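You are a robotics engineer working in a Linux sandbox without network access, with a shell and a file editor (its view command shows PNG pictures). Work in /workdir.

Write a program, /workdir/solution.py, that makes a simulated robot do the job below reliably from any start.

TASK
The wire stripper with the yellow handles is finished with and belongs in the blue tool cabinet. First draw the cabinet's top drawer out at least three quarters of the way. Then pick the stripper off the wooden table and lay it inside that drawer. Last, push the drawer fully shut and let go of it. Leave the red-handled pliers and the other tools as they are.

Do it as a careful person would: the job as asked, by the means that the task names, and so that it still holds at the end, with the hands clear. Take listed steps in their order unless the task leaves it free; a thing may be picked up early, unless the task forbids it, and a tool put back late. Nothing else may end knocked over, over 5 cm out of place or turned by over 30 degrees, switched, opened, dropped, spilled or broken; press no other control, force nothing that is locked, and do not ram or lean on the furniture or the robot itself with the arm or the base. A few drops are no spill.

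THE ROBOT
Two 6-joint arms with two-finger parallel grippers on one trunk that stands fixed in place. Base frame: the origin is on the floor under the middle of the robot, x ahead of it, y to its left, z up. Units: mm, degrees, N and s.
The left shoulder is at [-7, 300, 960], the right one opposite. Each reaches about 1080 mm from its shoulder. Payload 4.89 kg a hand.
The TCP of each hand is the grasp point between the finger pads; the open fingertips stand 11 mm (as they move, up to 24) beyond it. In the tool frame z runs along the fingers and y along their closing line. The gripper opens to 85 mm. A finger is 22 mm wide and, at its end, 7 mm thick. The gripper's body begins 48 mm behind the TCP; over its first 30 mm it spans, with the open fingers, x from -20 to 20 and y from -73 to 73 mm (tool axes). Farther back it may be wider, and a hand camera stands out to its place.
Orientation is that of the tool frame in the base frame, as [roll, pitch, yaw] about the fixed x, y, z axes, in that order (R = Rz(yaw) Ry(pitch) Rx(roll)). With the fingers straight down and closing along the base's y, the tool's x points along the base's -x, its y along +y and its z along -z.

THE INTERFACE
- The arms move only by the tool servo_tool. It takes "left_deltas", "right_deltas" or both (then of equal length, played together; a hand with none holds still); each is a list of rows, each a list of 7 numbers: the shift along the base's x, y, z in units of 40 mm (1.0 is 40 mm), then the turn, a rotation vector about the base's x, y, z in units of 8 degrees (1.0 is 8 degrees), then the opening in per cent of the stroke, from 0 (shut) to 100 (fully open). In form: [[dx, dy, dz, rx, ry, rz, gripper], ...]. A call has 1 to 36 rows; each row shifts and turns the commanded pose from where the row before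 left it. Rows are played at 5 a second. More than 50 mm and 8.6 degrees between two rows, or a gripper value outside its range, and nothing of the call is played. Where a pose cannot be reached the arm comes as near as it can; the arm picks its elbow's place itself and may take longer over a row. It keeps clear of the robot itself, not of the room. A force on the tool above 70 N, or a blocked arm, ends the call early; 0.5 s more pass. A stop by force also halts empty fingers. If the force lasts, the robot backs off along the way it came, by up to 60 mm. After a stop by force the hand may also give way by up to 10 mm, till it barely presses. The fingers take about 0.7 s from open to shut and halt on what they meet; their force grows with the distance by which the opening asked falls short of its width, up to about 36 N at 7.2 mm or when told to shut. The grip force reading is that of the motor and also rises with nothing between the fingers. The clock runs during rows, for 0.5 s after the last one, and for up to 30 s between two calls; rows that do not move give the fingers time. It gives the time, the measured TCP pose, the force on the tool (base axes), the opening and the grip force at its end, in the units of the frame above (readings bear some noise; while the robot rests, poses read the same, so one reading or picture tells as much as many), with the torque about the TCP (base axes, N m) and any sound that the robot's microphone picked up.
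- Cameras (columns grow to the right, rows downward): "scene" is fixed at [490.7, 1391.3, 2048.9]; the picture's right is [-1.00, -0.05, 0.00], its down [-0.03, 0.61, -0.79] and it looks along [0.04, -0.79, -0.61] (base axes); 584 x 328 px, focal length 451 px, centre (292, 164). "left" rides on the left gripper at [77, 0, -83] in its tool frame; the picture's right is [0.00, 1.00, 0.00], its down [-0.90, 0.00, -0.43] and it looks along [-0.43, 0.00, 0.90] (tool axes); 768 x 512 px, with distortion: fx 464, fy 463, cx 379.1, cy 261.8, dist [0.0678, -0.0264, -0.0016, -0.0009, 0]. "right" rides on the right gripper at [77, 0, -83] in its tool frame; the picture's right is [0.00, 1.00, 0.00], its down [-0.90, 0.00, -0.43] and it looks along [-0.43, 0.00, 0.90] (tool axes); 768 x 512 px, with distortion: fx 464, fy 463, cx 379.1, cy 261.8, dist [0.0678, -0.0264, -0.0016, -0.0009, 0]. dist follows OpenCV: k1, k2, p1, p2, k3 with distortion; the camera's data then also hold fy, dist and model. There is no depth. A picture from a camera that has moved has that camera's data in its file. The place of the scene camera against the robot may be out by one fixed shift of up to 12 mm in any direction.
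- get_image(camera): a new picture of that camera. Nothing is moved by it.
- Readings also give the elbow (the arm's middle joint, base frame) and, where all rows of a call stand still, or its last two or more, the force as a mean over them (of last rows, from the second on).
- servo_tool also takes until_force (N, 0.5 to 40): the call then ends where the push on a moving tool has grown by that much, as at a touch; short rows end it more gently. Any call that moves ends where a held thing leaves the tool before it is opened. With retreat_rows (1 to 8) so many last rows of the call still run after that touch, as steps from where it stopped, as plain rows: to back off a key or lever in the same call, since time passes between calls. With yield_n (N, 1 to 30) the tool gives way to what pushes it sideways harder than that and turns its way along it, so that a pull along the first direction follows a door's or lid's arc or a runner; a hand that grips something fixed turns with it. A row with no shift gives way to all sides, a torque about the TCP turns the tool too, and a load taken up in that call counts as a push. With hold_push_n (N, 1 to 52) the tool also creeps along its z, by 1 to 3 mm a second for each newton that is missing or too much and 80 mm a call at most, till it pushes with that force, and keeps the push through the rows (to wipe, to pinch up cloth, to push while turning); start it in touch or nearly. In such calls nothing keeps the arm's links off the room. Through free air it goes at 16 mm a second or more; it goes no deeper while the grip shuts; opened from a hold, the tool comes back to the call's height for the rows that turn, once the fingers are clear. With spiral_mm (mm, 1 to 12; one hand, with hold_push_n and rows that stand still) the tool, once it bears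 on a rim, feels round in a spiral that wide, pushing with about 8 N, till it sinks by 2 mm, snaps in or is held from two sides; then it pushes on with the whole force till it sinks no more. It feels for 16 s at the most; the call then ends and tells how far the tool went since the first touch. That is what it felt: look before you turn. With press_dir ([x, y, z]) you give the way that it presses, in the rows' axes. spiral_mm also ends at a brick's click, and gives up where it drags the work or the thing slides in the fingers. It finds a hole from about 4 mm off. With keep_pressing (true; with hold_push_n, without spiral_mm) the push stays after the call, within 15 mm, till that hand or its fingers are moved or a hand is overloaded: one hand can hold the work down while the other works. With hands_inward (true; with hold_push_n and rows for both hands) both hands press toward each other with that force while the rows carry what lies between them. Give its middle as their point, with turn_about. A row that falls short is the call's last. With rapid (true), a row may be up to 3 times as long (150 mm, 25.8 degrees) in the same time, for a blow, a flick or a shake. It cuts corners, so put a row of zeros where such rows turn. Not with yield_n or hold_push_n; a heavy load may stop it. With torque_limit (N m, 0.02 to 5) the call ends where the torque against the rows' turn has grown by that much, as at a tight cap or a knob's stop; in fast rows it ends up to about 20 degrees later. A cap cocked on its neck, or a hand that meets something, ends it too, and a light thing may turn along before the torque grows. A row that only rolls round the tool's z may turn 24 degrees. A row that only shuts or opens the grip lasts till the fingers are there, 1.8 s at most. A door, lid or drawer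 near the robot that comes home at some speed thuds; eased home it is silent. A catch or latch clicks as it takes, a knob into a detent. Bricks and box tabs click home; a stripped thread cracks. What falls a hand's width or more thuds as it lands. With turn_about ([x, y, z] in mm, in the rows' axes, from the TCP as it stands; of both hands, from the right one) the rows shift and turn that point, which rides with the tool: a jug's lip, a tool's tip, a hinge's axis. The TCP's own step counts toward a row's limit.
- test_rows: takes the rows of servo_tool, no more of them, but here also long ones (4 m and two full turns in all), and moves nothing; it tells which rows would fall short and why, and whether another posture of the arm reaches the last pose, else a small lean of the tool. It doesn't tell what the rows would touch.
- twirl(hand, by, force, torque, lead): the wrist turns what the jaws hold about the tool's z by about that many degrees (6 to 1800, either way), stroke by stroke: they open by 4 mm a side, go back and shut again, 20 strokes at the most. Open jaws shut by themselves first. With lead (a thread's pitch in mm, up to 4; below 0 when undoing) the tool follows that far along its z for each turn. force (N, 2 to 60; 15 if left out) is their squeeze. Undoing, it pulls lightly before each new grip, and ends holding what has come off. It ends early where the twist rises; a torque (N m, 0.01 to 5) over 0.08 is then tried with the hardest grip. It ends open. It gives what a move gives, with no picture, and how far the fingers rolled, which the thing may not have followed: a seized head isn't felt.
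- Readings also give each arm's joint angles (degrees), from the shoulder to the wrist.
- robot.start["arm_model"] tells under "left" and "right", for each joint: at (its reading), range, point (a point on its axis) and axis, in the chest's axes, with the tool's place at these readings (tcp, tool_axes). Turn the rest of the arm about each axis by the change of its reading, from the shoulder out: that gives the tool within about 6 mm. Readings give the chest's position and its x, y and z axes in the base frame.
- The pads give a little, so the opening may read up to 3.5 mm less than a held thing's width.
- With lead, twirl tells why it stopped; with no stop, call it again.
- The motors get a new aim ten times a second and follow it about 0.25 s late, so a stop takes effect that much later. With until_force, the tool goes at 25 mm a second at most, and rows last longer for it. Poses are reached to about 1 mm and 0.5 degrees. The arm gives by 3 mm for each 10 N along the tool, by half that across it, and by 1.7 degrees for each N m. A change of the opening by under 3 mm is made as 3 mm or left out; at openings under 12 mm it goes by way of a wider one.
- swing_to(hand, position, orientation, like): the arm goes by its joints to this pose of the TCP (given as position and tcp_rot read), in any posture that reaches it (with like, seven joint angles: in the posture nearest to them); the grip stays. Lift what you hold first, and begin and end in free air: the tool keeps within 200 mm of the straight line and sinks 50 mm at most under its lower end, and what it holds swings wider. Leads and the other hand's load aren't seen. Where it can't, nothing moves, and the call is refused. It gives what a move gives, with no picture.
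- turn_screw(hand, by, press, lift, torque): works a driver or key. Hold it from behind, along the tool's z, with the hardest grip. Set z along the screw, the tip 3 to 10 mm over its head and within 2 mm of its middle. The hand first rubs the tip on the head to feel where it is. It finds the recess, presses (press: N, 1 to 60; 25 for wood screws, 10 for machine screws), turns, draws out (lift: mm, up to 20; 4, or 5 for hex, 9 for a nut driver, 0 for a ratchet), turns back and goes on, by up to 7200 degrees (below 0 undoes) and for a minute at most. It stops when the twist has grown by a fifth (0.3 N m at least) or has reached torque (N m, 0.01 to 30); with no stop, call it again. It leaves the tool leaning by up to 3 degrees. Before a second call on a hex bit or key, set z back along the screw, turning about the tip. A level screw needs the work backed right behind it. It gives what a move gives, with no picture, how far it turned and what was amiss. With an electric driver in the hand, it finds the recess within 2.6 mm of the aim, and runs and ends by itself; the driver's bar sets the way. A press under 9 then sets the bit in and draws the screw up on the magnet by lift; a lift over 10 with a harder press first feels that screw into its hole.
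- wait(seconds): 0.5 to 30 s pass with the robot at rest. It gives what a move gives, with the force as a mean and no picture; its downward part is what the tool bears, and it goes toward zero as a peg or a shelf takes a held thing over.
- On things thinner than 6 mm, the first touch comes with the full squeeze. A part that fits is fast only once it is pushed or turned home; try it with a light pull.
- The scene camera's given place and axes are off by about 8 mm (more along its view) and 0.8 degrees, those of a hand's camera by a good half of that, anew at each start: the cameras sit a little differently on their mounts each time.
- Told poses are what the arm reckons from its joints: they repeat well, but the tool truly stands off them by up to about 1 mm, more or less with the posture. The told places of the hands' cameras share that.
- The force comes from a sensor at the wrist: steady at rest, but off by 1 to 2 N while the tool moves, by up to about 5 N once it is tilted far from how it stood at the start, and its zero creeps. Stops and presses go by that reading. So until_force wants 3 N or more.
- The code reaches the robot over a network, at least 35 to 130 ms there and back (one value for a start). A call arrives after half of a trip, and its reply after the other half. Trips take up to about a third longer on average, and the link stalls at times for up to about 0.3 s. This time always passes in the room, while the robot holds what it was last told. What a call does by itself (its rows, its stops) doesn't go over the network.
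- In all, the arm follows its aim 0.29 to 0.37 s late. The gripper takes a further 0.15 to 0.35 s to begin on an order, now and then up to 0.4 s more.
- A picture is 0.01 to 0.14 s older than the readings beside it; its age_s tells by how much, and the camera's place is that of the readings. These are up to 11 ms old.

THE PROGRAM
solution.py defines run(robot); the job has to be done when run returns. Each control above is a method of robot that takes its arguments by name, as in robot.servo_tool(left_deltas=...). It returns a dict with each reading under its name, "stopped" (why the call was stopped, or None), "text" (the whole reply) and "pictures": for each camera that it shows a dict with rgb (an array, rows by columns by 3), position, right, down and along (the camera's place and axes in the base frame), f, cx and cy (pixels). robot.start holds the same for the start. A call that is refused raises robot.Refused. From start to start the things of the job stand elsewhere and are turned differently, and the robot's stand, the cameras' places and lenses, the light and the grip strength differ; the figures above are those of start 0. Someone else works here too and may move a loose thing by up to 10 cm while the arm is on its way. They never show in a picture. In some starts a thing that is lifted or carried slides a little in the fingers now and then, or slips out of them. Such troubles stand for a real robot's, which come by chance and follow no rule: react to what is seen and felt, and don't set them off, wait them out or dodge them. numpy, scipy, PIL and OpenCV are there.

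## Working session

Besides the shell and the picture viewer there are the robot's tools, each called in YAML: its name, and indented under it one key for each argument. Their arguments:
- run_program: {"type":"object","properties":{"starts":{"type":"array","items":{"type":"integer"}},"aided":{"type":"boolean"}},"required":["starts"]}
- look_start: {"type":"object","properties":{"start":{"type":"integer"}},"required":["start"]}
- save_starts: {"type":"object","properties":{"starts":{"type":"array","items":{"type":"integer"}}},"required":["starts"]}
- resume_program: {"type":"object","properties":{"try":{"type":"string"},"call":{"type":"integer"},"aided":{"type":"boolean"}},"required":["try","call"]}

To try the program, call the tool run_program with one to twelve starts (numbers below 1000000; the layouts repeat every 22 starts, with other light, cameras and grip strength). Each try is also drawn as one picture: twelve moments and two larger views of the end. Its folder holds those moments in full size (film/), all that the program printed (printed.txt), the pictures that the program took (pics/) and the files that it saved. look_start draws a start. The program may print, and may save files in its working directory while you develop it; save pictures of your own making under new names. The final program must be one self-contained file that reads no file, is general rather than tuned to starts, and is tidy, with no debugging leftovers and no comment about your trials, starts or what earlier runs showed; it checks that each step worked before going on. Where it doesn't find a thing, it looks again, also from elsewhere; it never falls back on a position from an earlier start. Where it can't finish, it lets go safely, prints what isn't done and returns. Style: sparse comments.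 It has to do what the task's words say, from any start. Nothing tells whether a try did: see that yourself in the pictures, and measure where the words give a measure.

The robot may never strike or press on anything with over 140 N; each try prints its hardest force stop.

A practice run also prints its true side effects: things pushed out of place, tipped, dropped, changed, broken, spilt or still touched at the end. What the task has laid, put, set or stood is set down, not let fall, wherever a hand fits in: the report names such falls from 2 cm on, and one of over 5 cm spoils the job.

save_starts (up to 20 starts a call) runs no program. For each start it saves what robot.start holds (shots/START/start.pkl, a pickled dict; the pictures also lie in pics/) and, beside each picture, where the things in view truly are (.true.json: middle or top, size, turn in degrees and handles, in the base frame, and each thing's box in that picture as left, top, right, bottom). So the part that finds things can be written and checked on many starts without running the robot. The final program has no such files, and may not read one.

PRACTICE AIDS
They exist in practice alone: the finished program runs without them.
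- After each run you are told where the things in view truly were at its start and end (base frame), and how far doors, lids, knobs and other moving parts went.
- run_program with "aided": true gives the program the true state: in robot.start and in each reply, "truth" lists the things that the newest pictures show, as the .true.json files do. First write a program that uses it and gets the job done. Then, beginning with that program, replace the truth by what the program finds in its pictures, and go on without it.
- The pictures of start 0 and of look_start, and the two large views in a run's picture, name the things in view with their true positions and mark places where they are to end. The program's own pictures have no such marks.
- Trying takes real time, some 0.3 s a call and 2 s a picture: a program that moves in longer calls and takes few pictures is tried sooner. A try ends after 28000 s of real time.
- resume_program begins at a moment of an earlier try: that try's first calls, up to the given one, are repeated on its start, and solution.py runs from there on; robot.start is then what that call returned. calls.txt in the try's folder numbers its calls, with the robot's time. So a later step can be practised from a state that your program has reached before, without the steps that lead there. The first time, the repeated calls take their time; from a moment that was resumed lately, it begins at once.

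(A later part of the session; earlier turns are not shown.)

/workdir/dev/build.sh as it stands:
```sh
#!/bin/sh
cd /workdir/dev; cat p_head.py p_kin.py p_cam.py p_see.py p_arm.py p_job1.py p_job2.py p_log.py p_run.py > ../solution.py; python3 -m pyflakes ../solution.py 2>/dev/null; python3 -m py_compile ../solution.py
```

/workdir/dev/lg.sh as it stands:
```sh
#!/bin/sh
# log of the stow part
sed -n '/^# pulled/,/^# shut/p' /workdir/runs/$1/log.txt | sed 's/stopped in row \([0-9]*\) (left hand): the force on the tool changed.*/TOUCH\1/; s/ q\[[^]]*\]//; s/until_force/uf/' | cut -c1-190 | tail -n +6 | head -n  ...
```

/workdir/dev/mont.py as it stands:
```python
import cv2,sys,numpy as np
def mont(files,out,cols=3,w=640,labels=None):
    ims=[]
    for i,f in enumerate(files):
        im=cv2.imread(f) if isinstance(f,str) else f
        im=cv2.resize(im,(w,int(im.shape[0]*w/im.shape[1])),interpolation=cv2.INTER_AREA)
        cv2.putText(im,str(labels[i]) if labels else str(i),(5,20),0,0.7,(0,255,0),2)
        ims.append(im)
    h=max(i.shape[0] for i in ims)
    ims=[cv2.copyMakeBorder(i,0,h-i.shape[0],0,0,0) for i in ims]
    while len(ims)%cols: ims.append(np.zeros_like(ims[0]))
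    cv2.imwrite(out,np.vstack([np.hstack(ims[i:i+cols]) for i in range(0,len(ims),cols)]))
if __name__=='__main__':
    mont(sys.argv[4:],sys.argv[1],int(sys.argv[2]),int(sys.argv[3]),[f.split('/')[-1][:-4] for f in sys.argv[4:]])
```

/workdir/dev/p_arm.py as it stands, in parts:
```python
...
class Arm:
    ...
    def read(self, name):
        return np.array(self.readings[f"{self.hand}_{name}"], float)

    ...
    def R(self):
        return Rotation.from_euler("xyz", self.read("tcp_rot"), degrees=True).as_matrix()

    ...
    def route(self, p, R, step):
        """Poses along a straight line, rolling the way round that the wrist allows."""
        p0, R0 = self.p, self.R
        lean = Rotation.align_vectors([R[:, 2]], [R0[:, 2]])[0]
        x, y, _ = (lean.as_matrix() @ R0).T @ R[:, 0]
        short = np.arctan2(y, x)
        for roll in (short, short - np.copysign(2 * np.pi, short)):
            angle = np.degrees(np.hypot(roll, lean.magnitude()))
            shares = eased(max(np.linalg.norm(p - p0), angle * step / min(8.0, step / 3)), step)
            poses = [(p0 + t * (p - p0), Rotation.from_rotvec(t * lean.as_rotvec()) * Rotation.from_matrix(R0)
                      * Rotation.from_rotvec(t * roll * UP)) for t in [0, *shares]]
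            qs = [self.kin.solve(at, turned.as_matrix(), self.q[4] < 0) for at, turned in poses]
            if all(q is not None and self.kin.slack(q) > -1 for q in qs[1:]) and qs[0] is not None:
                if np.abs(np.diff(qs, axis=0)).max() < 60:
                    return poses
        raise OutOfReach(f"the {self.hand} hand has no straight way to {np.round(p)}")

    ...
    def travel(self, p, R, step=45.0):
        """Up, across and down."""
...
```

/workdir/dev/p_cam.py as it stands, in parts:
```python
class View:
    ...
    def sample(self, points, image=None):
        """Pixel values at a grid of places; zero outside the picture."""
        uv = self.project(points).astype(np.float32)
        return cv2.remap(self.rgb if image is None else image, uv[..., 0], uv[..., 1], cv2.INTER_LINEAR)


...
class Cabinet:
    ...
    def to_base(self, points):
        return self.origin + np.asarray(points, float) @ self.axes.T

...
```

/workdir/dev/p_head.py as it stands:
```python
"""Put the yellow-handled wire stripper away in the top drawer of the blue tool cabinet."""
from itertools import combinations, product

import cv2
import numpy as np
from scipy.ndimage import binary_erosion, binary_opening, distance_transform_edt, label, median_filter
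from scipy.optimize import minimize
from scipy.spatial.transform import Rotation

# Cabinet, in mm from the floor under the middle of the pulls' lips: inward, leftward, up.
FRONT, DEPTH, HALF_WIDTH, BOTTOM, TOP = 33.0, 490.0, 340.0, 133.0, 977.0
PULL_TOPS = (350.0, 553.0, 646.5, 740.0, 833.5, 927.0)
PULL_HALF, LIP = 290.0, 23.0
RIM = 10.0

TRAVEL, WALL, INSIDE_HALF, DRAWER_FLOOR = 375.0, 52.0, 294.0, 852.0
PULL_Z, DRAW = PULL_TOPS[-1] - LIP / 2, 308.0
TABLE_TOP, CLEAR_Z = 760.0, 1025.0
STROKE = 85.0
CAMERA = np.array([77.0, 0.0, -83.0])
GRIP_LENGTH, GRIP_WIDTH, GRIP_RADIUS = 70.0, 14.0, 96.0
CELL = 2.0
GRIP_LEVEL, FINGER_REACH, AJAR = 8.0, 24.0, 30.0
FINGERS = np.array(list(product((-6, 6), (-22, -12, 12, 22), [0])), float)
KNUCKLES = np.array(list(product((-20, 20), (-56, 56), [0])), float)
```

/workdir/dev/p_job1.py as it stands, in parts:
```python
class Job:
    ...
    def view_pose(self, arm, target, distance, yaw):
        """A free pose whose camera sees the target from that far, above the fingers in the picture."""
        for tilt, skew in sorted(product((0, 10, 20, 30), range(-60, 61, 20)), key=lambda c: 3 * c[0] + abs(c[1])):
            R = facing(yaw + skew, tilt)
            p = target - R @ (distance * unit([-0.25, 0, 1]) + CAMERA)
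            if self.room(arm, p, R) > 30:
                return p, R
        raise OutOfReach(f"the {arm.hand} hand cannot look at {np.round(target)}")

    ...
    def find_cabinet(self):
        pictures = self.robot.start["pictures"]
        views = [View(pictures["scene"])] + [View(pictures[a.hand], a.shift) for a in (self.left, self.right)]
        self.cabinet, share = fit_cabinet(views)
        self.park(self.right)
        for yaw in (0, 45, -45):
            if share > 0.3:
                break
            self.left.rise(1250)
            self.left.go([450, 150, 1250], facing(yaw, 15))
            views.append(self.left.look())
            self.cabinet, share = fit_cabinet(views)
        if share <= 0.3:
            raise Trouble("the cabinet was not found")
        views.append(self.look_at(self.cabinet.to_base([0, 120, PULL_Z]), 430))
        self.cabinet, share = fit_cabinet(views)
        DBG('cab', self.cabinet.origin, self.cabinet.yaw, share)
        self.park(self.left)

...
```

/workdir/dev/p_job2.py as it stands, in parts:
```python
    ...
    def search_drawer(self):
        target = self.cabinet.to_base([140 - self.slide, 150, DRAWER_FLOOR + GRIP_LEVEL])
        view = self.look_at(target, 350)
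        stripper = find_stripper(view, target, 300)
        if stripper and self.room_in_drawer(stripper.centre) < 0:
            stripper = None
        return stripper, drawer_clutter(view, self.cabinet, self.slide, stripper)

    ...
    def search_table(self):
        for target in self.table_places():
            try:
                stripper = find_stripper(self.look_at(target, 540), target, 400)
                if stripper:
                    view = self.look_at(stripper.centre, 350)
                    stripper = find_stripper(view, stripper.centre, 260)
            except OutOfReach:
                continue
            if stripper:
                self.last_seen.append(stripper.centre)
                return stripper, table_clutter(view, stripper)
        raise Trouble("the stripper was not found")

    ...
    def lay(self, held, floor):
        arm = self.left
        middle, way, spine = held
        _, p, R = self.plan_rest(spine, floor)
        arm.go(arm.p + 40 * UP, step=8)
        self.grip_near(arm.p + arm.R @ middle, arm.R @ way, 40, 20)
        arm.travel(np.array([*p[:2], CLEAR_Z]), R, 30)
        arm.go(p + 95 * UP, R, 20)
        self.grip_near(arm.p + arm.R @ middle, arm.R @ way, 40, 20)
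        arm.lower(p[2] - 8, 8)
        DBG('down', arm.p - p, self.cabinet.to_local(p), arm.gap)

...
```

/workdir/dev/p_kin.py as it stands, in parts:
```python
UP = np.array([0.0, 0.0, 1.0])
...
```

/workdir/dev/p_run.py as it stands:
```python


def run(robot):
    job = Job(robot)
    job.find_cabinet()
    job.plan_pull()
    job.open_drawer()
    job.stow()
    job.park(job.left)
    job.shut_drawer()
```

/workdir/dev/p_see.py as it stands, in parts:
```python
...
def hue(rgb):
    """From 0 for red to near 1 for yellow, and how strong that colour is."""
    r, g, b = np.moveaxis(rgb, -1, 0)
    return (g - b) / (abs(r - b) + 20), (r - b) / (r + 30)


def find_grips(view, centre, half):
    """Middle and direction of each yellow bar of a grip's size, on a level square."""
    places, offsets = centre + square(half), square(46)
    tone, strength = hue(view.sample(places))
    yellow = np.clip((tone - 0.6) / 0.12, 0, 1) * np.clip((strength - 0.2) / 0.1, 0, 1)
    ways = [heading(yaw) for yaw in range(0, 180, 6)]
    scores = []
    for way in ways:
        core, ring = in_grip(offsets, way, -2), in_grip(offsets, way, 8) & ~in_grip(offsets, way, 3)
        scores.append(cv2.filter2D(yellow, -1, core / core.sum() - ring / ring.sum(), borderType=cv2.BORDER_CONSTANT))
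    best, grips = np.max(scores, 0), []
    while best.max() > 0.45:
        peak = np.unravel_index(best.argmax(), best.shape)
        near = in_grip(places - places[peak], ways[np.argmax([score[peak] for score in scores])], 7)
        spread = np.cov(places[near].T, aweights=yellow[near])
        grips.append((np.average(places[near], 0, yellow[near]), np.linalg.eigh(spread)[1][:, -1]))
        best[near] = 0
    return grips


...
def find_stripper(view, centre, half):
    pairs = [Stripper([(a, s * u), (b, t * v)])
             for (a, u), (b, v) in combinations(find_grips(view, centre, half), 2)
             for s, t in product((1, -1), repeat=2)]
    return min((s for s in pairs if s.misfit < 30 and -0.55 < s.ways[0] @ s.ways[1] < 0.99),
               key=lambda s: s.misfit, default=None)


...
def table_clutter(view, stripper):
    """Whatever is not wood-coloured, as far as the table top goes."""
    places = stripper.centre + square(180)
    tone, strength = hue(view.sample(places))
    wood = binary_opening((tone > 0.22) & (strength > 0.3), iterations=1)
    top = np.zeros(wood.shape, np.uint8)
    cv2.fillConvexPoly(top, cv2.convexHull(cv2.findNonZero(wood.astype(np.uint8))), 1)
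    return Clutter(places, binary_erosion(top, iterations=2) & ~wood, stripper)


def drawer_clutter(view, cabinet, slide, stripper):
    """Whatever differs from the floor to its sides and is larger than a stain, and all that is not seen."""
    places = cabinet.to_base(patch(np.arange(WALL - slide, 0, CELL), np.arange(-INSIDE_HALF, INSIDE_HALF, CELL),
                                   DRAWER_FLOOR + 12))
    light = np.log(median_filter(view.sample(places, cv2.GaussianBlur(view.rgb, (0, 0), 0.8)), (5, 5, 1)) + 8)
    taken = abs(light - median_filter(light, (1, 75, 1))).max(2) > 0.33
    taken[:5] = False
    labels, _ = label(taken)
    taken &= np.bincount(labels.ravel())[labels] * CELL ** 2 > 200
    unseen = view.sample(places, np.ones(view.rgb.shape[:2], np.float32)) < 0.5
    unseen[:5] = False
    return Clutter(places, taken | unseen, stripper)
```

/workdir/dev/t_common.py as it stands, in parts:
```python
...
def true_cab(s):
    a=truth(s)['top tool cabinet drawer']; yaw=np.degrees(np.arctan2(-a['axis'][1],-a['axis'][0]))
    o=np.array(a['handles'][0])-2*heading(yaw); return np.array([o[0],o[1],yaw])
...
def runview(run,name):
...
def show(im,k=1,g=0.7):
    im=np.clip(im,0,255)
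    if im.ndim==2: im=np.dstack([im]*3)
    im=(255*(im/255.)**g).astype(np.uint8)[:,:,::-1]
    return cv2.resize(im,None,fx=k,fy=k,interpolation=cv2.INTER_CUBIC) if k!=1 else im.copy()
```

```bash
cd /workdir/dev; python3 - <<'E'
s=open('p_see.py').read()
s=s.replace("(abs(r - b) + 20)","(abs(r - b) + 6)").replace("(tone - 0.6) / 0.12","(tone - 0.66) / 0.1")
s=s.replace("binary_opening((tone > 0.22) & (strength > 0.3), iterations=1)","binary_opening((tone > 0.24) & (tone < 0.7) & (strength > 0.3), iterations=2)")
s=s.replace("""    taken = abs(light - median_filter(light, (1, 75, 1))).max(2) > 0.33
""","""    contrast = light - median_filter(light, (1, 75, 1))
    taken = ((contrast > 0.28) | (contrast < -0.6)).any(2)
""")
open('p_see.py','w').write(s)
s=open('p_arm.py').read()
s=s.replace("angle * step / min(8.0, step / 3)), step)","angle * max(6.0, step / 8)), step)")
open('p_arm.py','w').write(s)
s=open('p_job2.py').read()
s=s.replace('''        arm.travel(np.array([*p[:2], CLEAR_Z]), R, 30)
''','''        over = np.array([*p[:2], CLEAR_Z])
        with suppress(OutOfReach):
            arm.travel(over, arm.R, 30)
        arm.travel(over, R, 15)
''')
open('p_job2.py','w').write(s)
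s=open('p_head.py').read()
s=s.replace("from itertools","from contextlib import suppress\nfrom itertools")
open('p_head.py','w').write(s)
E
cat > t6.py <<'E'
exec(open('/workdir/dev/t_common.py').read())
import glob,os
from mont import mont
ims=[];lab=[];ims2=[]
def over(v,cl):
    im=show(v.sample(cl.places),3,.7); m=cv2.resize((cl.distance[1:-1,1:-1]<0).astype(np.uint8),None,fx=3,fy=3,interpolation=0)>0; im[m]=im[m]//2+np.array([127,0,127],np.uint8); return im
for run in ['006_start2']+[f'008_start{s}' for s in (21,8,17,11,5)]:
    fs=sorted(os.path.basename(f)[:-4] for f in glob.glob(f'/workdir/runs/{run}/pics/*left.png'))
    s=int(run.split('start')[1]); cab=Cabinet(*true_cab(s)); sl=315 if s==2 else 307
    v=runview(run,fs[2]); ims.append(over(v,drawer_clutter(v,cab,sl,None))[:,380:]); lab.append(s)
    v=runview(run,fs[3]); st=find_stripper(v,cab.to_base([-80,550,768]),300); ims2.append(over(v,table_clutter(v,st)))
mont(ims+ims2,'/workdir/dev/m.png',6,300,lab+lab)
for s in (11,5,19):
  for n in ('050','055'):
    v=runview(f'010_start{s}',n+'_left'); A=np.array([[0,1,0],[-.9026,0,-.4305],[-.4305,0,.9026]]); R=v.axes.T@A
    p=v.position-R@CAMERA; print(s,n,[((m-p)@R,w@R) for m,w in find_grips(v,p-17*UP,90)])
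E
python3 t6.py; ./build.sh
```

```text
11 050 [(array([-31.9,  -0.3,  17. ]), array([-1.,  0., -0.]))]
11 055 []
5 050 [(array([25.6, -4.1, 17.1]), array([-1., -0., -0.]))]
5 055 [(array([27.2, -4.5, 17. ]), array([1., 0., 0.]))]Traceback (most recent call last):
  File "/workdir/dev/t6.py", line 15, in <module>
    v=runview(f'010_start{s}',n+'_left'); A=np.array([[0,1,0],[-.9026,0,-.4305],[-.4305,0,.9026]]); R=v.axes.T@A
  File "<string>", line 19, in runview
  File "/workdir/dev/geo.py", line 3, in load
    c=json.load(open(path+'.json')); c={k:(np.array(v) if isinstance(v,list) else v) for k,v in c.items()}
                ~~~~^^^^^^^^^^^^^^
FileNotFoundError: [Errno 2] No such file or directory: '/workdir/runs/010_start19/pics/050_left.json'
```

View /workdir/dev/m.png

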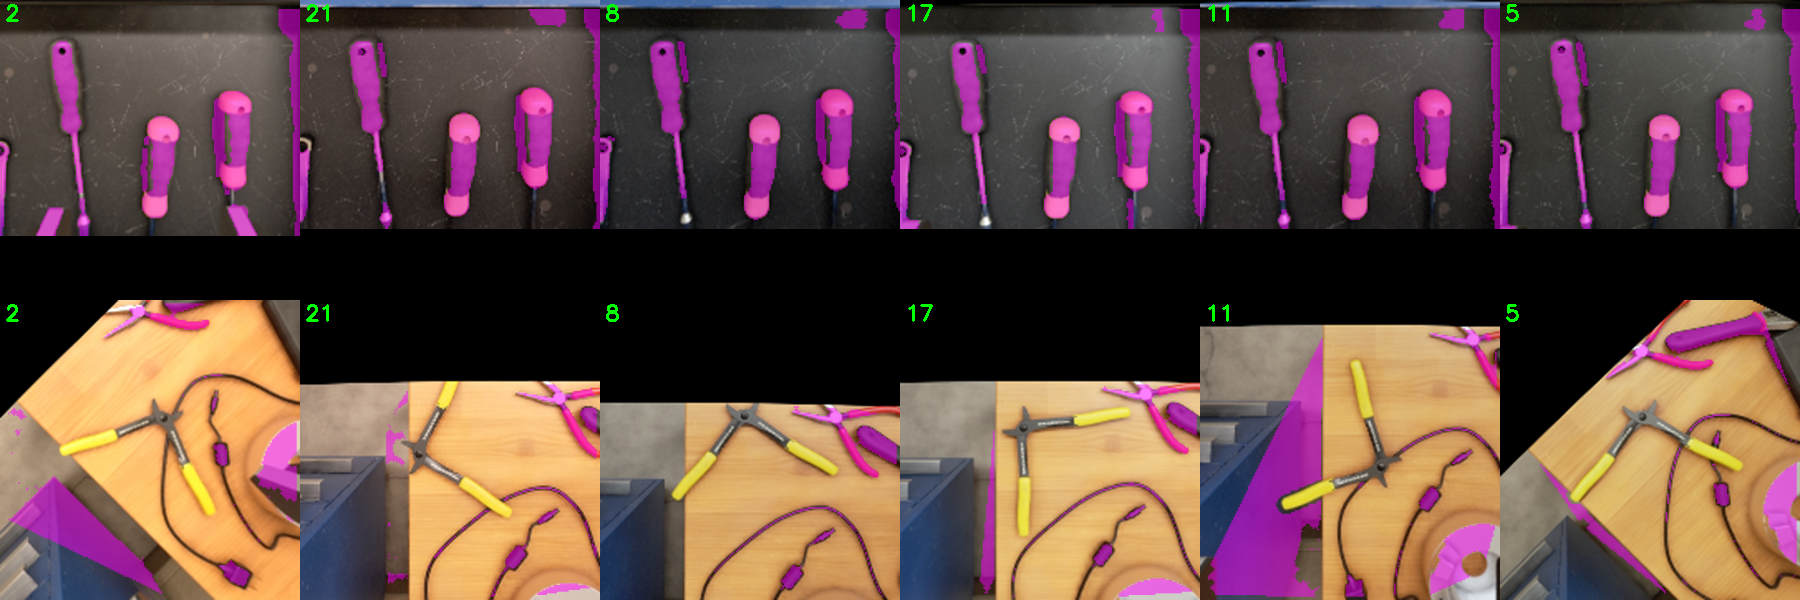

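```bash
cd /workdir/dev; python3 - <<'E'
s=open('p_see.py').read()
old=s[s.index("    tone, strength = hue(view.sample(places))\n    wood"):s.index("    top = np.zeros(wood.shape")]
s=s.replace(old,'''    rgb = view.sample(places)
    tone, strength = hue(rgb)
    glow = np.where((tone > 0.24) & (tone < 0.7), rgb[..., 0] - rgb[..., 2], 0)
    wood = binary_opening(glow >= 0.5 * np.percentile(glow, 90), iterations=2)
''').replace("    tone, strength = hue(rgb)\n    glow","    tone, _ = hue(rgb)\n    glow")
open('p_see.py','w').write(s)
s=open('t6.py').read()
s=s[:s.index('for s in (11,5,19)')].replace("mont(ims+ims2,'/workdir/dev/m.png',6,300,lab+lab)","mont(ims2,'/workdir/dev/m.png',6,300,lab)")
open('t6.py','w').write(s)
E
python3 t6.py; ./build.sh
```

```text
(no output)
```

View /workdir/dev/m.png

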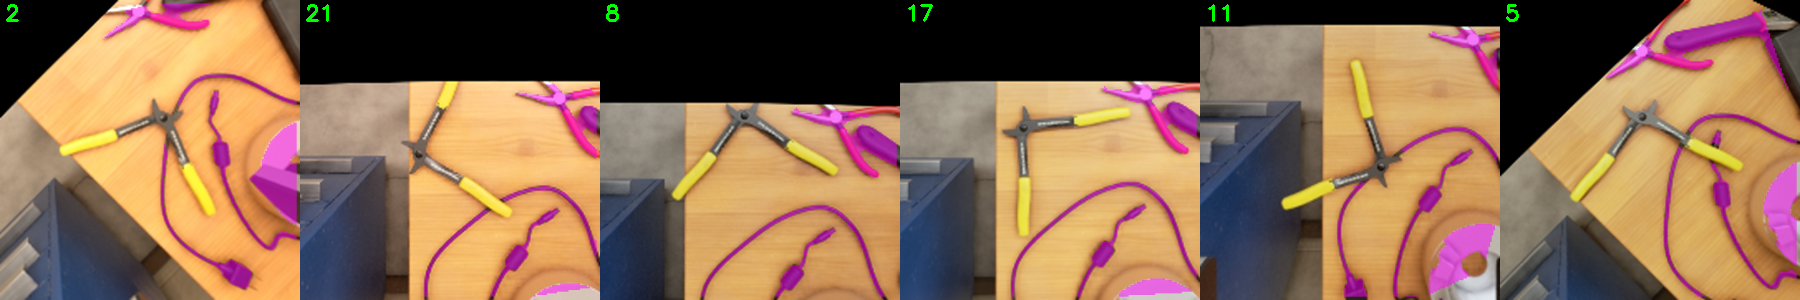

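```bash
cd /workdir/dev; sed -i 's/unit(\[-0.25, 0, 1\])/unit([-0.33, 0, 1])/' p_job1.py; sed -i 's/\[140 - self.slide, 150/[168 - self.slide, 150/; s/self.look_at(stripper.centre, 350)/self.look_at(stripper.centre, 380)/' p_job2.py; python3 - <<'E'
s=open('/workdir/dev/p_job1.py').read()
s=s.replace("[0, 120, PULL_Z]), 430","[35, 120, PULL_Z]), 430")
open('/workdir/dev/p_job1.py','w').write(s)
E
./build.sh
```

```text
(no output)
```

run_program:
  starts: [22,23,25,26,28,29,31,32,34,35,36,37]

```text
start 22: the program ran to its end; ended at 167 s after 63 calls; force stops 0; side effects: none; picture: runs/012_start22/film.png
truly, at the start (base frame, mm): top tool cabinet drawer middle [901.0, -320.0, 872.0], slid to 0.0 (shut 0.0, open 375.0); wire stripper middle [661.0, 237.0, 766.0], turned -123.0 degrees
truly, at the end (base frame, mm): top tool cabinet drawer middle [901.0, -320.0, 872.0], slid to -0.0 (shut 0.0, open 375.0); wire stripper middle [876.0, -221.0, 858.0], turned -19.0 degrees; medium claw finger middle [537.0, 563.0, 1069.0], turned to 0.0 degrees (shut 26.0, open -9.0); short claw finger middle [676.0, 520.0, 1074.0], turned to 0.0 degrees (shut 26.0, open -9.0); long claw finger middle [646.0, 667.0, 1062.0], turned to 0.0 degrees (shut 26.0, open -9.0); claw hub middle [618.0, 576.0, 956.0], slid to -0.0 (shut -16.0, open 5.0)
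truly, parts that move: top tool cabinet drawer slides from 0 (shut) to 375 (open) mm: 0 at the start, 0 to 306.8 on the way, -0 at the end; medium claw finger turns from 26 (shut) to -9 (open) degrees: 0 at the start, 0 to 0 on the way, 0 at the end; short claw finger turns from 26 (shut) to -9 (open) degrees: 0 at the start, 0 to 0 on the way, 0 at the end; long claw finger turns from 26 (shut) to -9 (open) degrees: 0 at the start, 0 to 0 on the way, 0 at the end; claw hub slides from -16 (shut) to 5 (open) mm: -0 at the start, -0 to -0 on the way, -0 at the end; second tool cabinet drawer slides from 0 (shut) to 375 (open) mm: 0 at the start, 0 to 0 on the way, 0 at the end; stripper handle turns from 7 (shut) to 105 (open) degrees: 90 at the start, 90 to 90.1 on the way, 90.1 at the end; third tool cabinet drawer slides from 0 (shut) to 375 (open) mm: 0 at the start, 0 to 0 on the way, 0 at the end

start 23: the program crashed; ended at 126 s after 60 calls; force stops 0; side effects: stripper was dropped, not set down; wire stripper was let fall 10 cm into its place; picture: runs/012_start23/film.png
truly, at the start (base frame, mm): top tool cabinet drawer middle [901.0, -320.0, 872.0], slid to 0.0 (shut 0.0, open 375.0); wire stripper middle [640.0, 215.0, 766.0], turned -165.0 degrees
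truly, at the end (base frame, mm): top tool cabinet drawer middle [593.0, -320.0, 872.0], slid to 307.7 (shut 0.0, open 375.0); wire stripper middle [532.0, -41.0, 899.0], turned 176.0 degrees; top tool cabinet drawer inside top [683.0, -320.0, 852.0], turned -90.0 degrees; medium claw finger middle [538.0, 563.0, 1069.0], turned to 0.0 degrees (shut 26.0, open -9.0); short claw finger middle [676.0, 520.0, 1074.0], turned to 0.0 degrees (shut 26.0, open -9.0); claw hub middle [618.0, 576.0, 956.0], slid to -0.0 (shut -16.0, open 5.0); long claw finger middle [646.0, 667.0, 1062.0], turned to 0.0 degrees (shut 26.0, open -9.0)
truly, parts that move: top tool cabinet drawer slides from 0 (shut) to 375 (open) mm: 0 at the start, 0 to 307.7 on the way, 307.7 at the end; medium claw finger turns from 26 (shut) to -9 (open) degrees: 0 at the start, 0 to 0 on the way, 0 at the end; short claw finger turns from 26 (shut) to -9 (open) degrees: 0 at the start, 0 to 0 on the way, 0 at the end; stripper handle turns from 7 (shut) to 105 (open) degrees: 90 at the start, 90 to 93.6 on the way, 93.5 at the end; second tool cabinet drawer slides from 0 (shut) to 375 (open) mm: 0 at the start, 0 to 0 on the way, 0 at the end; third tool cabinet drawer slides from 0 (shut) to 375 (open) mm: 0 at the start, 0 to 0 on the way, 0 at the end; fourth tool cabinet drawer slides from 0 (shut) to 375 (open) mm: 0 at the start, 0 to 0 on the way, 0 at the end; pliers handle turns from 0 (shut) to 48 (open) degrees: 34 at the start, 34 to 34 on the way, 34 at the end
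trouble the left hand did not get to [ 549. -141. 1025.]: stopped in row 14 (left hand): the held thing left the tool; the commanded pose is now the measured one 0.0
Traceback (most recent call last):
  File "solution.py", line 875, in run
    job.stow()
    ~~~~~~~~^^
  File "solution.py", line 846, in stow
    stripper, clutter = (stripper, floor) if stripper else self.search_table()
                                                           ~~~~~~~~~~~~~~~~~^^
  File "solution.py", line 735, in search_table
    raise Trouble("the stripper was not found")
<run_path>.Trouble: the stripper was not found

start 25: the program ran to its end; ended at 168 s after 62 calls; force stops 0; side effects: none; picture: runs/012_start25/film.png
truly, at the start (base frame, mm): top tool cabinet drawer middle [951.0, -320.0, 872.0], slid to 0.0 (shut 0.0, open 375.0); wire stripper middle [678.0, 209.0, 766.0], turned -135.0 degrees; stripper handle middle [776.0, 191.0, 766.0], turned to 90.0 degrees (shut 7.0, open 105.0); pliers handle middle [649.0, 362.0, 764.0], turned to 34.0 degrees (shut 0.0, open 48.0); long-nose pliers middle [617.0, 365.0, 765.0], turned 81.0 degrees; short claw finger middle [726.0, 520.0, 1074.0], turned to 0.0 degrees (shut 26.0, open -9.0); medium claw finger middle [587.0, 563.0, 1069.0], turned to 0.0 degrees (shut 26.0, open -9.0)
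truly, at the end (base frame, mm): top tool cabinet drawer middle [951.0, -320.0, 872.0], slid to -0.0 (shut 0.0, open 375.0); wire stripper middle [911.0, -121.0, 858.0], turned -84.0 degrees; medium claw finger middle [587.0, 563.0, 1069.0], turned to 0.0 degrees (shut 26.0, open -9.0); short claw finger middle [726.0, 520.0, 1074.0], turned to 0.0 degrees (shut 26.0, open -9.0); long claw finger middle [696.0, 667.0, 1062.0], turned to 0.0 degrees (shut 26.0, open -9.0)
truly, parts that move: top tool cabinet drawer slides from 0 (shut) to 375 (open) mm: 0 at the start, 0 to 307.8 on the way, -0 at the end; stripper handle turns from 7 (shut) to 105 (open) degrees: 90 at the start, 90 to 90.4 on the way, 90.3 at the end; pliers handle turns from 0 (shut) to 48 (open) degrees: 34 at the start, 34 to 34 on the way, 34 at the end; short claw finger turns from 26 (shut) to -9 (open) degrees: 0 at the start, 0 to 0 on the way, 0 at the end; medium claw finger turns from 26 (shut) to -9 (open) degrees: 0 at the start, 0 to 0 on the way, 0 at the end; long claw finger turns from 26 (shut) to -9 (open) degrees: 0 at the start, 0 to 0 on the way, 0 at the end; second tool cabinet drawer slides from 0 (shut) to 375 (open) mm: 0 at the start, 0 to 0 on the way, 0 at the end; third tool cabinet drawer slides from 0 (shut) to 375 (open) mm: 0 at the start, 0 to 0 on the way, 0 at the end

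start 26: the program ran to its end; ended at 194 s after 68 calls; force stops 0; side effects: none; picture: runs/012_start26/film.png
truly, at the start (base frame, mm): top tool cabinet drawer middle [899.0, 447.0, 872.0], slid to 0.0 (shut 0.0, open 375.0); wire stripper middle [351.0, 669.0, 766.0], turned 35.0 degrees; stripper handle middle [257.0, 703.0, 766.0], turned to 90.0 degrees (shut 7.0, open 105.0); ferrite bead middle [367.0, 785.0, 768.0], turned 7.0 degrees; plug tail middle [337.0, 779.0, 766.0]; barrel plug middle [305.0, 779.0, 764.0], turned -12.0 degrees; pliers handle middle [202.0, 715.0, 764.0], turned to 34.0 degrees (shut 0.0, open 48.0)
truly, at the end (base frame, mm): top tool cabinet drawer middle [899.0, 447.0, 872.0], slid to -0.0 (shut 0.0, open 375.0); wire stripper middle [724.0, 551.0, 858.0], turned -40.0 degrees
truly, parts that move: top tool cabinet drawer slides from 0 (shut) to 375 (open) mm: 0 at the start, 0 to 306.3 on the way, -0 at the end; stripper handle turns from 7 (shut) to 105 (open) degrees: 90 at the start, 90 to 91.2 on the way, 91.2 at the end; pliers handle turns from 0 (shut) to 48 (open) degrees: 34 at the start, 34 to 34 on the way, 34 at the end; second tool cabinet drawer slides from 0 (shut) to 375 (open) mm: 0 at the start, 0 to 0 on the way, 0 at the end; third tool cabinet drawer slides from 0 (shut) to 375 (open) mm: 0 at the start, 0 to 0 on the way, 0 at the end; fourth tool cabinet drawer slides from 0 (shut) to 375 (open) mm: 0 at the start, 0 to 0 on the way, 0 at the end; medium claw finger turns from 26 (shut) to -9 (open) degrees: 0 at the start, 0 to 0 on the way, 0 at the end; short claw finger turns from 26 (shut) to -9 (open) degrees: 0 at the start, 0 to 0 on the way, 0 at the end

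start 28: the program ran to its end; ended at 161 s after 62 calls; force stops 0; side effects: none; picture: runs/012_start28/film.png
truly, at the start (base frame, mm): top tool cabinet drawer middle [951.0, -320.0, 872.0], slid to 0.0 (shut 0.0, open 375.0); wire stripper middle [685.0, 216.0, 766.0], turned -25.0 degrees; stripper handle middle [667.0, 314.0, 766.0], turned to 90.0 degrees (shut 7.0, open 105.0)
truly, at the end (base frame, mm): top tool cabinet drawer middle [951.0, -320.0, 872.0], slid to -0.0 (shut 0.0, open 375.0); wire stripper middle [914.0, -197.0, 858.0], turned -40.0 degrees; medium claw finger middle [587.0, 563.0, 1069.0], turned to 0.0 degrees (shut 26.0, open -9.0); short claw finger middle [726.0, 520.0, 1074.0], turned to 0.0 degrees (shut 26.0, open -9.0); long claw finger middle [696.0, 667.0, 1062.0], turned to 0.0 degrees (shut 26.0, open -9.0)
truly, parts that move: top tool cabinet drawer slides from 0 (shut) to 375 (open) mm: 0 at the start, 0 to 307.4 on the way, -0 at the end; stripper handle turns from 7 (shut) to 105 (open) degrees: 90 at the start, 89.9 to 90 on the way, 89.9 at the end; medium claw finger turns from 26 (shut) to -9 (open) degrees: 0 at the start, 0 to 0 on the way, 0 at the end; short claw finger turns from 26 (shut) to -9 (open) degrees: 0 at the start, 0 to 0 on the way, 0 at the end; long claw finger turns from 26 (shut) to -9 (open) degrees: 0 at the start, 0 to 0 on the way, 0 at the end; second tool cabinet drawer slides from 0 (shut) to 375 (open) mm: 0 at the start, 0 to 0 on the way, 0 at the end; third tool cabinet drawer slides from 0 (shut) to 375 (open) mm: 0 at the start, 0 to 0 on the way, 0 at the end; fourth tool cabinet drawer slides from 0 (shut) to 375 (open) mm: 0 at the start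, 0 to 0 on the way, 0 at the end

start 29: the program ran to its end; ended at 164 s after 62 calls; force stops 0; side effects: none; picture: runs/012_start29/film.png
truly, at the start (base frame, mm): top tool cabinet drawer middle [901.0, -320.0, 872.0], slid to 0.0 (shut 0.0, open 375.0); wire stripper middle [668.0, 230.0, 766.0], turned -70.0 degrees
truly, at the end (base frame, mm): top tool cabinet drawer middle [901.0, -320.0, 872.0], slid to 0.0 (shut 0.0, open 375.0); wire stripper middle [875.0, -217.0, 858.0], turned -25.0 degrees
truly, parts that move: top tool cabinet drawer slides from 0 (shut) to 375 (open) mm: 0 at the start, 0 to 307.1 on the way, 0 at the end; second tool cabinet drawer slides from 0 (shut) to 375 (open) mm: 0 at the start, 0 to 0 on the way, 0 at the end; third tool cabinet drawer slides from 0 (shut) to 375 (open) mm: 0 at the start, 0 to 0 on the way, 0 at the end; stripper handle turns from 7 (shut) to 105 (open) degrees: 89.8 at the start, 89.8 to 90.2 on the way, 90.2 at the end; fourth tool cabinet drawer slides from 0 (shut) to 375 (open) mm: 0 at the start, 0 to 0 on the way, 0 at the end; pliers handle turns from 0 (shut) to 48 (open) degrees: 34 at the start, 34 to 34 on the way, 34 at the end; short claw finger turns from 26 (shut) to -9 (open) degrees: 0 at the start, 0 to 0 on the way, 0 at the end; claw hub slides from -16 (shut) to 5 (open) mm: -0 at the start, -0 to -0 on the way, -0 at the end

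start 31: the program ran to its end; ended at 165 s after 62 calls; force stops 0; side effects: none; picture: runs/012_start31/film.png
truly, at the start (base frame, mm): top tool cabinet drawer middle [951.0, -320.0, 872.0], slid to 0.0 (shut 0.0, open 375.0); wire stripper middle [756.0, 217.0, 768.0], turned 13.0 degrees
truly, at the end (base frame, mm): top tool cabinet drawer middle [951.0, -320.0, 872.0], slid to -0.0 (shut 0.0, open 375.0); wire stripper middle [956.0, -233.0, 858.0], turned -4.0 degrees; medium claw finger middle [588.0, 563.0, 1069.0], turned to 0.0 degrees (shut 26.0, open -9.0); short claw finger middle [726.0, 520.0, 1074.0], turned to 0.0 degrees (shut 26.0, open -9.0)
truly, parts that move: top tool cabinet drawer slides from 0 (shut) to 375 (open) mm: 0 at the start, 0 to 308.1 on the way, -0 at the end; medium claw finger turns from 26 (shut) to -9 (open) degrees: 0 at the start, 0 to 0 on the way, 0 at the end; short claw finger turns from 26 (shut) to -9 (open) degrees: 0 at the start, 0 to 0 on the way, 0 at the end; second tool cabinet drawer slides from 0 (shut) to 375 (open) mm: 0 at the start, 0 to 0 on the way, 0 at the end; third tool cabinet drawer slides from 0 (shut) to 375 (open) mm: 0 at the start, 0 to 0 on the way, 0 at the end; fourth tool cabinet drawer slides from 0 (shut) to 375 (open) mm: 0 at the start, 0 to 0 on the way, 0 at the end; stripper handle turns from 7 (shut) to 105 (open) degrees: 88.4 at the start, 87.9 to 88.4 on the way, 87.9 at the end; claw hub slides from -16 (shut) to 5 (open) mm: -0 at the start, -0 to -0 on the way, -0 at the end

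start 32: the program crashed; ended at 147 s after 67 calls; force stops 0; side effects: none; picture: runs/012_start32/film.png
truly, at the start (base frame, mm): top tool cabinet drawer middle [1001.0, -270.0, 872.0], slid to 0.0 (shut 0.0, open 375.0); wire stripper middle [792.0, 253.0, 766.0], turned -17.0 degrees
truly, at the end (base frame, mm): top tool cabinet drawer middle [694.0, -270.0, 872.0], slid to 307.3 (shut 0.0, open 375.0); wire stripper middle [656.0, -143.0, 859.0], turned -96.0 degrees; top tool cabinet drawer inside top [784.0, -270.0, 852.0], turned -90.0 degrees; medium claw finger middle [638.0, 613.0, 1069.0], turned to 0.0 degrees (shut 26.0, open -9.0); short claw finger middle [776.0, 570.0, 1074.0], turned to 0.0 degrees (shut 26.0, open -9.0); claw hub middle [718.0, 626.0, 956.0], slid to -0.0 (shut -16.0, open 5.0); long claw finger middle [746.0, 717.0, 1062.0], turned to 0.0 degrees (shut 26.0, open -9.0)
truly, parts that move: top tool cabinet drawer slides from 0 (shut) to 375 (open) mm: 0 at the start, 0 to 307.3 on the way, 307.3 at the end; second tool cabinet drawer slides from 0 (shut) to 375 (open) mm: 0 at the start, 0 to 0 on the way, 0 at the end; third tool cabinet drawer slides from 0 (shut) to 375 (open) mm: 0 at the start, 0 to 0 on the way, 0 at the end; fourth tool cabinet drawer slides from 0 (shut) to 375 (open) mm: 0 at the start, 0 to 0 on the way, 0 at the end; short claw finger turns from 26 (shut) to -9 (open) degrees: 0 at the start, 0 to 0 on the way, 0 at the end; stripper handle turns from 7 (shut) to 105 (open) degrees: 85.9 at the start, 60.4 to 86.4 on the way, 62.2 at the end; claw hub slides from -16 (shut) to 5 (open) mm: -0 at the start, -0 to -0 on the way, -0 at the end; pliers handle turns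 from 0 (shut) to 48 (open) degrees: 34 at the start, 34 to 34 on the way, 34 at the end
Traceback (most recent call last):
  File "solution.py", line 875, in run
    job.stow()
    ~~~~~~~~^^
  File "solution.py", line 846, in stow
    stripper, clutter = (stripper, floor) if stripper else self.search_table()
                                                           ~~~~~~~~~~~~~~~~~^^
  File "solution.py", line 735, in search_table
    raise Trouble("the stripper was not found")
<run_path>.Trouble: the stripper was not found

start 34: the program ran to its end; ended at 171 s after 63 calls; force stops 0; side effects: none; picture: runs/012_start34/film.png
truly, at the start (base frame, mm): top tool cabinet drawer middle [1001.0, -320.0, 872.0], slid to 0.0 (shut 0.0, open 375.0); wire stripper middle [794.0, 213.0, 766.0], turned -19.0 degrees; long-nose pliers middle [667.0, 364.0, 765.0], turned 81.0 degrees; stripper handle middle [762.0, 310.0, 766.0], turned to 93.2 degrees (shut 7.0, open 105.0); pliers handle middle [699.0, 362.0, 764.0], turned to 34.0 degrees (shut 0.0, open 48.0)
truly, at the end (base frame, mm): top tool cabinet drawer middle [1001.0, -320.0, 872.0], slid to -0.0 (shut 0.0, open 375.0); wire stripper middle [1006.0, -226.0, 858.0], turned -10.0 degrees
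truly, parts that move: top tool cabinet drawer slides from 0 (shut) to 375 (open) mm: 0 at the start, 0 to 306.7 on the way, -0 at the end; stripper handle turns from 7 (shut) to 105 (open) degrees: 93.2 at the start, 93.2 to 93.7 on the way, 93.7 at the end; pliers handle turns from 0 (shut) to 48 (open) degrees: 34 at the start, 34 to 34 on the way, 34 at the end; second tool cabinet drawer slides from 0 (shut) to 375 (open) mm: 0 at the start, 0 to 0 on the way, 0 at the end; third tool cabinet drawer slides from 0 (shut) to 375 (open) mm: 0 at the start, 0 to 0 on the way, 0 at the end; fourth tool cabinet drawer slides from 0 (shut) to 375 (open) mm: 0 at the start, 0 to 0 on the way, 0 at the end; claw hub slides from -16 (shut) to 5 (open) mm: -0 at the start, -0 to -0 on the way, -0 at the end; thumb screw turns from -900 (shut) to 540 (open) degrees: 0 at the start, 0 to 0 on the way, 0 at the end

start 35: the program ran to its end; ended at 166 s after 63 calls; force stops 0; side effects: none; picture: runs/012_start35/film.png
truly, at the start (base frame, mm): top tool cabinet drawer middle [901.0, -320.0, 872.0], slid to 0.0 (shut 0.0, open 375.0); wire stripper middle [581.0, 212.0, 766.0], turned -129.0 degrees
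truly, at the end (base frame, mm): top tool cabinet drawer middle [901.0, -320.0, 872.0], slid to -0.0 (shut 0.0, open 375.0); wire stripper middle [877.0, -222.0, 858.0], turned -19.0 degrees; medium claw finger middle [537.0, 563.0, 1069.0], turned to 0.0 degrees (shut 26.0, open -9.0); short claw finger middle [676.0, 520.0, 1074.0], turned to 0.0 degrees (shut 26.0, open -9.0); claw hub middle [618.0, 576.0, 956.0], slid to -0.0 (shut -16.0, open 5.0)
truly, parts that move: top tool cabinet drawer slides from 0 (shut) to 375 (open) mm: 0 at the start, 0 to 307.3 on the way, -0 at the end; medium claw finger turns from 26 (shut) to -9 (open) degrees: 0 at the start, 0 to 0 on the way, 0 at the end; short claw finger turns from 26 (shut) to -9 (open) degrees: 0 at the start, 0 to 0 on the way, 0 at the end; claw hub slides from -16 (shut) to 5 (open) mm: -0 at the start, -0 to -0 on the way, -0 at the end; stripper handle turns from 7 (shut) to 105 (open) degrees: 90 at the start, 90 to 90.4 on the way, 90.4 at the end; second tool cabinet drawer slides from 0 (shut) to 375 (open) mm: 0 at the start, 0 to 0 on the way, 0 at the end; third tool cabinet drawer slides from 0 (shut) to 375 (open) mm: 0 at the start, 0 to 0 on the way, 0 at the end; fourth tool cabinet drawer slides from 0 (shut) to 375 (open) mm: 0 at the start, 0 to 0 on the way, 0 at the end

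start 36: the program ran to its end; ended at 172 s after 64 calls; force stops 0; side effects: none; picture: runs/012_start36/film.png
truly, at the start (base frame, mm): top tool cabinet drawer middle [1001.0, -320.0, 872.0], slid to 0.0 (shut 0.0, open 375.0); wire stripper middle [682.0, 234.0, 766.0], turned 13.0 degrees
truly, at the end (base frame, mm): top tool cabinet drawer middle [1001.0, -320.0, 872.0], slid to -0.0 (shut 0.0, open 375.0); wire stripper middle [955.0, -119.0, 858.0], turned -89.0 degrees; medium claw finger middle [638.0, 563.0, 1069.0], turned to 0.0 degrees (shut 26.0, open -9.0)
truly, parts that move: top tool cabinet drawer slides from 0 (shut) to 375 (open) mm: 0 at the start, 0 to 306.7 on the way, -0 at the end; medium claw finger turns from 26 (shut) to -9 (open) degrees: 0 at the start, 0 to 0 on the way, 0 at the end; second tool cabinet drawer slides from 0 (shut) to 375 (open) mm: 0 at the start, 0 to 0 on the way, 0 at the end; third tool cabinet drawer slides from 0 (shut) to 375 (open) mm: 0 at the start, 0 to 0 on the way, 0 at the end; fourth tool cabinet drawer slides from 0 (shut) to 375 (open) mm: 0 at the start, 0 to 0 on the way, 0 at the end; short claw finger turns from 26 (shut) to -9 (open) degrees: 0 at the start, 0 to 0 on the way, 0 at the end; stripper handle turns from 7 (shut) to 105 (open) degrees: 90 at the start, 89.9 to 90 on the way, 90 at the end; claw hub slides from -16 (shut) to 5 (open) mm: -0 at the start, -0 to -0 on the way, -0 at the end

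start 37: the program ran to its end; ended at 173 s after 64 calls; force stops 0; side effects: none; picture: runs/012_start37/film.png
truly, at the start (base frame, mm): top tool cabinet drawer middle [901.0, -320.0, 872.0], slid to 0.0 (shut 0.0, open 375.0); wire stripper middle [688.0, 209.0, 768.0], turned -150.0 degrees; stripper handle middle [778.0, 167.0, 765.0], turned to 90.0 degrees (shut 7.0, open 105.0); pliers handle middle [599.0, 362.0, 764.0], turned to 34.0 degrees (shut 0.0, open 48.0); plug tail middle [739.0, 312.0, 766.0]; long-nose pliers middle [567.0, 365.0, 765.0], turned 81.0 degrees; ferrite bead middle [765.0, 295.0, 768.0], turned -38.0 degrees; barrel plug middle [717.0, 334.0, 764.0], turned -57.0 degrees
truly, at the end (base frame, mm): top tool cabinet drawer middle [901.0, -320.0, 872.0], slid to -0.0 (shut 0.0, open 375.0); wire stripper middle [859.0, -188.0, 858.0], turned -39.0 degrees; medium claw finger middle [537.0, 563.0, 1069.0], turned to 0.0 degrees (shut 26.0, open -9.0); short claw finger middle [676.0, 520.0, 1074.0], turned to 0.0 degrees (shut 26.0, open -9.0)
truly, parts that move: top tool cabinet drawer slides from 0 (shut) to 375 (open) mm: 0 at the start, 0 to 306.7 on the way, -0 at the end; stripper handle turns from 7 (shut) to 105 (open) degrees: 90 at the start, 89.8 to 90.2 on the way, 89.9 at the end; pliers handle turns from 0 (shut) to 48 (open) degrees: 34 at the start, 34 to 34 on the way, 34 at the end; medium claw finger turns from 26 (shut) to -9 (open) degrees: 0 at the start, 0 to 0 on the way, 0 at the end; short claw finger turns from 26 (shut) to -9 (open) degrees: 0 at the start, 0 to 0 on the way, 0 at the end; second tool cabinet drawer slides from 0 (shut) to 375 (open) mm: 0 at the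 start, 0 to 0 on the way, 0 at the end; third tool cabinet drawer slides from 0 (shut) to 375 (open) mm: 0 at the start, 0 to 0 on the way, 0 at the end; fourth tool cabinet drawer slides from 0 (shut) to 375 (open) mm: 0 at the start, 0 to 0 on the way, 0 at the end
```

```bash
cd /workdir; for s in 23 32; do echo == $s; dev/lg.sh 012_start$s 0 | sed -n '/gripped/,$p' | head -n 16; done; for s in 22 25 26 28 29 31 34 35 36 37; do echo == $s $(grep -e '^# grip' -e '^# down' -e '^# in dr' runs/012_start$s/log.txt | tr -s ' ' | tr -d '\n'); done; python3 dev/mont.py dev/m.png 4 480 $(ls runs/012_start23/pics/*left.png | sed -n '6,9p') $(ls runs/012_start32/pics/*left.png | sed -n '6,9p')
```

```text
== 23
# gripped [ 0.5 -0.2  0.9] 13.9
t86.8 l [715.2, 151.1, 826.3] [180.0, -0.3, -70.0] F[0.3, 0.1, 0.4] g13.9  
# grip [16.7  0.2  0.1] 2.2
t89.6 l [714.8, 150.8, 1024.9] [179.9, 0.2, -70.0] F[0.7, -0.2, -0.3] g13.9  
t92.9 l [550.1, -139.0, 1025.5] [179.9, -0.2, -70.0] F[0.9, -0.1, 1.0] g0.0  stopped in row 14 (left hand): the held thing left the tool; the commanded pose is now the measured one
t95.0 l [549.9, -139.1, 1025.3] [179.9, -0.2, -70.0] F[0.6, -0.1, 0.7] g29.9  
t97.1 l [550.0, -139.1, 1075.0] [179.9, -0.2, -70.0] F[0.5, 0.2, 0.5] g29.9  
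t101.4 l [563.8, -173.0, 1109.0] [-180.0, -0.1, -180.0] F[0.8, 0.1, 0.5] g29.9  
t104.6 l [577.4, 187.5, 1198.2] [-179.9, -0.1, -180.0] F[1.2, -0.3, 0.7] g29.9  
t108.6 l [397.3, -209.9, 1198.8] [179.8, 0.1, -180.0] F[0.9, 0.8, 0.6] g29.9  
t112.4 l [565.3, 237.3, 1197.4] [-179.8, -0.1, -180.0] F[0.8, 0.5, 0.6] g29.9  
t114.9 l [564.9, 437.1, 1197.6] [-179.9, 0.0, 179.9] F[0.2, -0.1, 0.5] g29.9  
t117.7 l [763.6, 236.7, 1197.9] [180.0, 0.0, 179.9] F[0.5, 0.6, 0.6] g29.9  
t120.2 l [764.4, 437.6, 1197.3] [179.8, 0.0, -179.6] F[0.7, -0.4, 0.8] g29.9  
t123.8 l [394.7, 237.2, 1198.0] [-179.9, 0.3, 179.9] F[0.9, -0.9, 0.5] g29.9  
t126.3 l [394.2, 436.6, 1198.1] [-179.9, -0.2, 179.8] F[0.3, -0.4, 0.5] g29.9  
== 32
# gripped [ 0.3 -0.5  1.2] 14.1
t88.9 l [814.3, 245.7, 826.2] [179.7, -0.2, -24.0] F[0.2, -0.4, -1.2] g14.1  
# grip [3.  0.4 0. ] 0.8
t91.9 l [814.1, 245.4, 1025.5] [179.8, -0.2, -23.9] F[-0.5, 0.0, -1.2] g14.1  
t99.4 l [651.1, -165.9, 1025.6] [180.0, 0.0, -100.3] F[0.0, 0.1, -1.6] g14.1  
t101.3 l [649.8, -167.1, 972.0] [-179.7, 0.2, -99.8] F[-0.6, 0.2, -1.2] g14.1  
# grip [ 8.2  0.5 -0. ] -0.7
t106.6 l [649.6, -166.1, 884.2] [-179.8, 0.2, -99.7] F[-1.2, 0.6, 1.3] g14.1 {'uf': 8} 
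t109.2 l [649.9, -166.7, 878.3] [-179.8, 0.0, -99.8] F[-0.5, 0.2, 1.0] g14.1 {'uf': 8} TOUCH10
# down [-0.  -0.   1.3] [-187.  110.  877.] 14.1
t111.1 l [649.9, -166.7, 878.3] [-179.8, 0.0, -99.8] F[-0.5, -0.1, -0.1] g30.1  
t113.2 l [649.6, -166.7, 927.9] [-179.7, -0.1, -99.8] F[0.3, 0.1, 0.1] g30.1  
t114.9 l [649.4, -166.4, 1024.8] [-179.8, 0.0, -99.8] F[-0.4, 0.1, -0.5] g30.1  
t118.4 l [622.5, -127.0, 1099.8] [179.8, 10.1, 179.7] F[0.3, -0.9, -0.4] g30.1  
t122.1 l [690.3, 288.5, 1197.9] [-179.9, 0.0, 179.9] F[-0.3, -0.5, -0.4] g30.1  
t126.6 l [518.8, -214.0, 1175.1] [179.9, 9.8, 160.5] F[0.2, -0.1, -0.5] g30.1  
== 22 # grip [2.5 0.3 0. ] 0.1# gripped [ 0.1 -0. 0.3] 14.4# grip [-10.9 0.5 0. ] 0.7# down [-0.2 0.2 0.4] [-146.6 94. 877. ] 14.4# in drawer 18.8 19.0 5.6
== 25 # grip [-0.7 -0.9 -0. ] -0.1# gripped [-0.2 0.2 0.9] 14.4# grip [ 6.6 0.7 -0. ] -0.4# grip [ 8.5 -0.1 0. ] -0.2# down [0.6 0.7 0.9] [-183.9 178. 877. ] 14.4# in drawer 15.6 15.0 3.8
== 26 # grip [-0.8 -0.5 0. ] 0.2# gripped [-0.2 0.6 1.5] 14.3# grip [ 9.4 0.8 -0. ] 1.0# down [-0.4 -0.3 1.4] [-190.8 178. 877. ] 14.3# in drawer 17.0 15.0 5.3
== 28 # grip [ 5.1 -0.6 -0. ] 0.4# gripped [0.3 0.2 0.2] 14.5# down [ 0.3 -0.1 -0.2] [-167.2 118. 877. ] 14.5# in drawer 23.0 10.7 10.2
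== 29 # grip [0.5 0.8 0. ] 0.3# gripped [ 0.2 -0.1 0.8] 14.5# grip [-2.6 0.5 -0. ] 0.6# grip [ 6.1 0.8 -0. ] 0.3# down [ 0.1 -0. 0.5] [-147.5 94. 877. ] 13.9# in drawer 22.2 20.5 5.0
== 31 # grip [ 1.9 -1.4 0. ] -0.2# gripped [0.1 0. 1.7] 14.0# grip [12.2 -1.3 0. ] -0.7# grip [14. -1.4 0. ] 1.5# down [ 0.4 -0.9 1.8] [-188. 178. 877.] 14.0# in drawer 44.7 11.2 4.4
== 34 # grip [ 0. -3.4 0. ] 0.3# gripped [-0.6 -0.3 0.8] 14.1# grip [ 6.7 -0.5 0. ] -1.0# grip [ 7.7 -0.6 0. ] -0.3# down [ 0.6 0.8 -0.3] [-186.5 182. 877. ] 14.1# in drawer 47.4 25.0 3.3
== 35 # grip [ 3.4 -1.1 -0. ] -0.4# gripped [-0.1 -0.8 0.6] 14.5# grip [-5.9 -1.3 -0. ] 0.2# down [-0.4 0.2 0. ] [-143. 90. 877.] 13.9# in drawer 19.0 19.0 5.4
== 36 # grip [ 1. -1. -0.] -0.6# gripped [ 0. -0.4 0.3] 14.3# grip [-7.2 1.4 0. ] -0.6# grip [-18. 0.1 -0.1] 1.3# down [-0.1 0.2 -0.3] [-190.5 178. 877. ] 14.3# in drawer 18.9 10.7 5.9
== 37 # grip [-0.9 2.1 -0. ] 0.1# gripped [0.3 0.1 1.6] 14.5# grip [-10.9 0.8 0. ] 1.3# grip [5.8 0.5 0. ] 1.5# down [ 0.8 -0.6 0.2] [-166.8 118. 877. ] 14.5# in drawer 16.5 17.0 4.9
```

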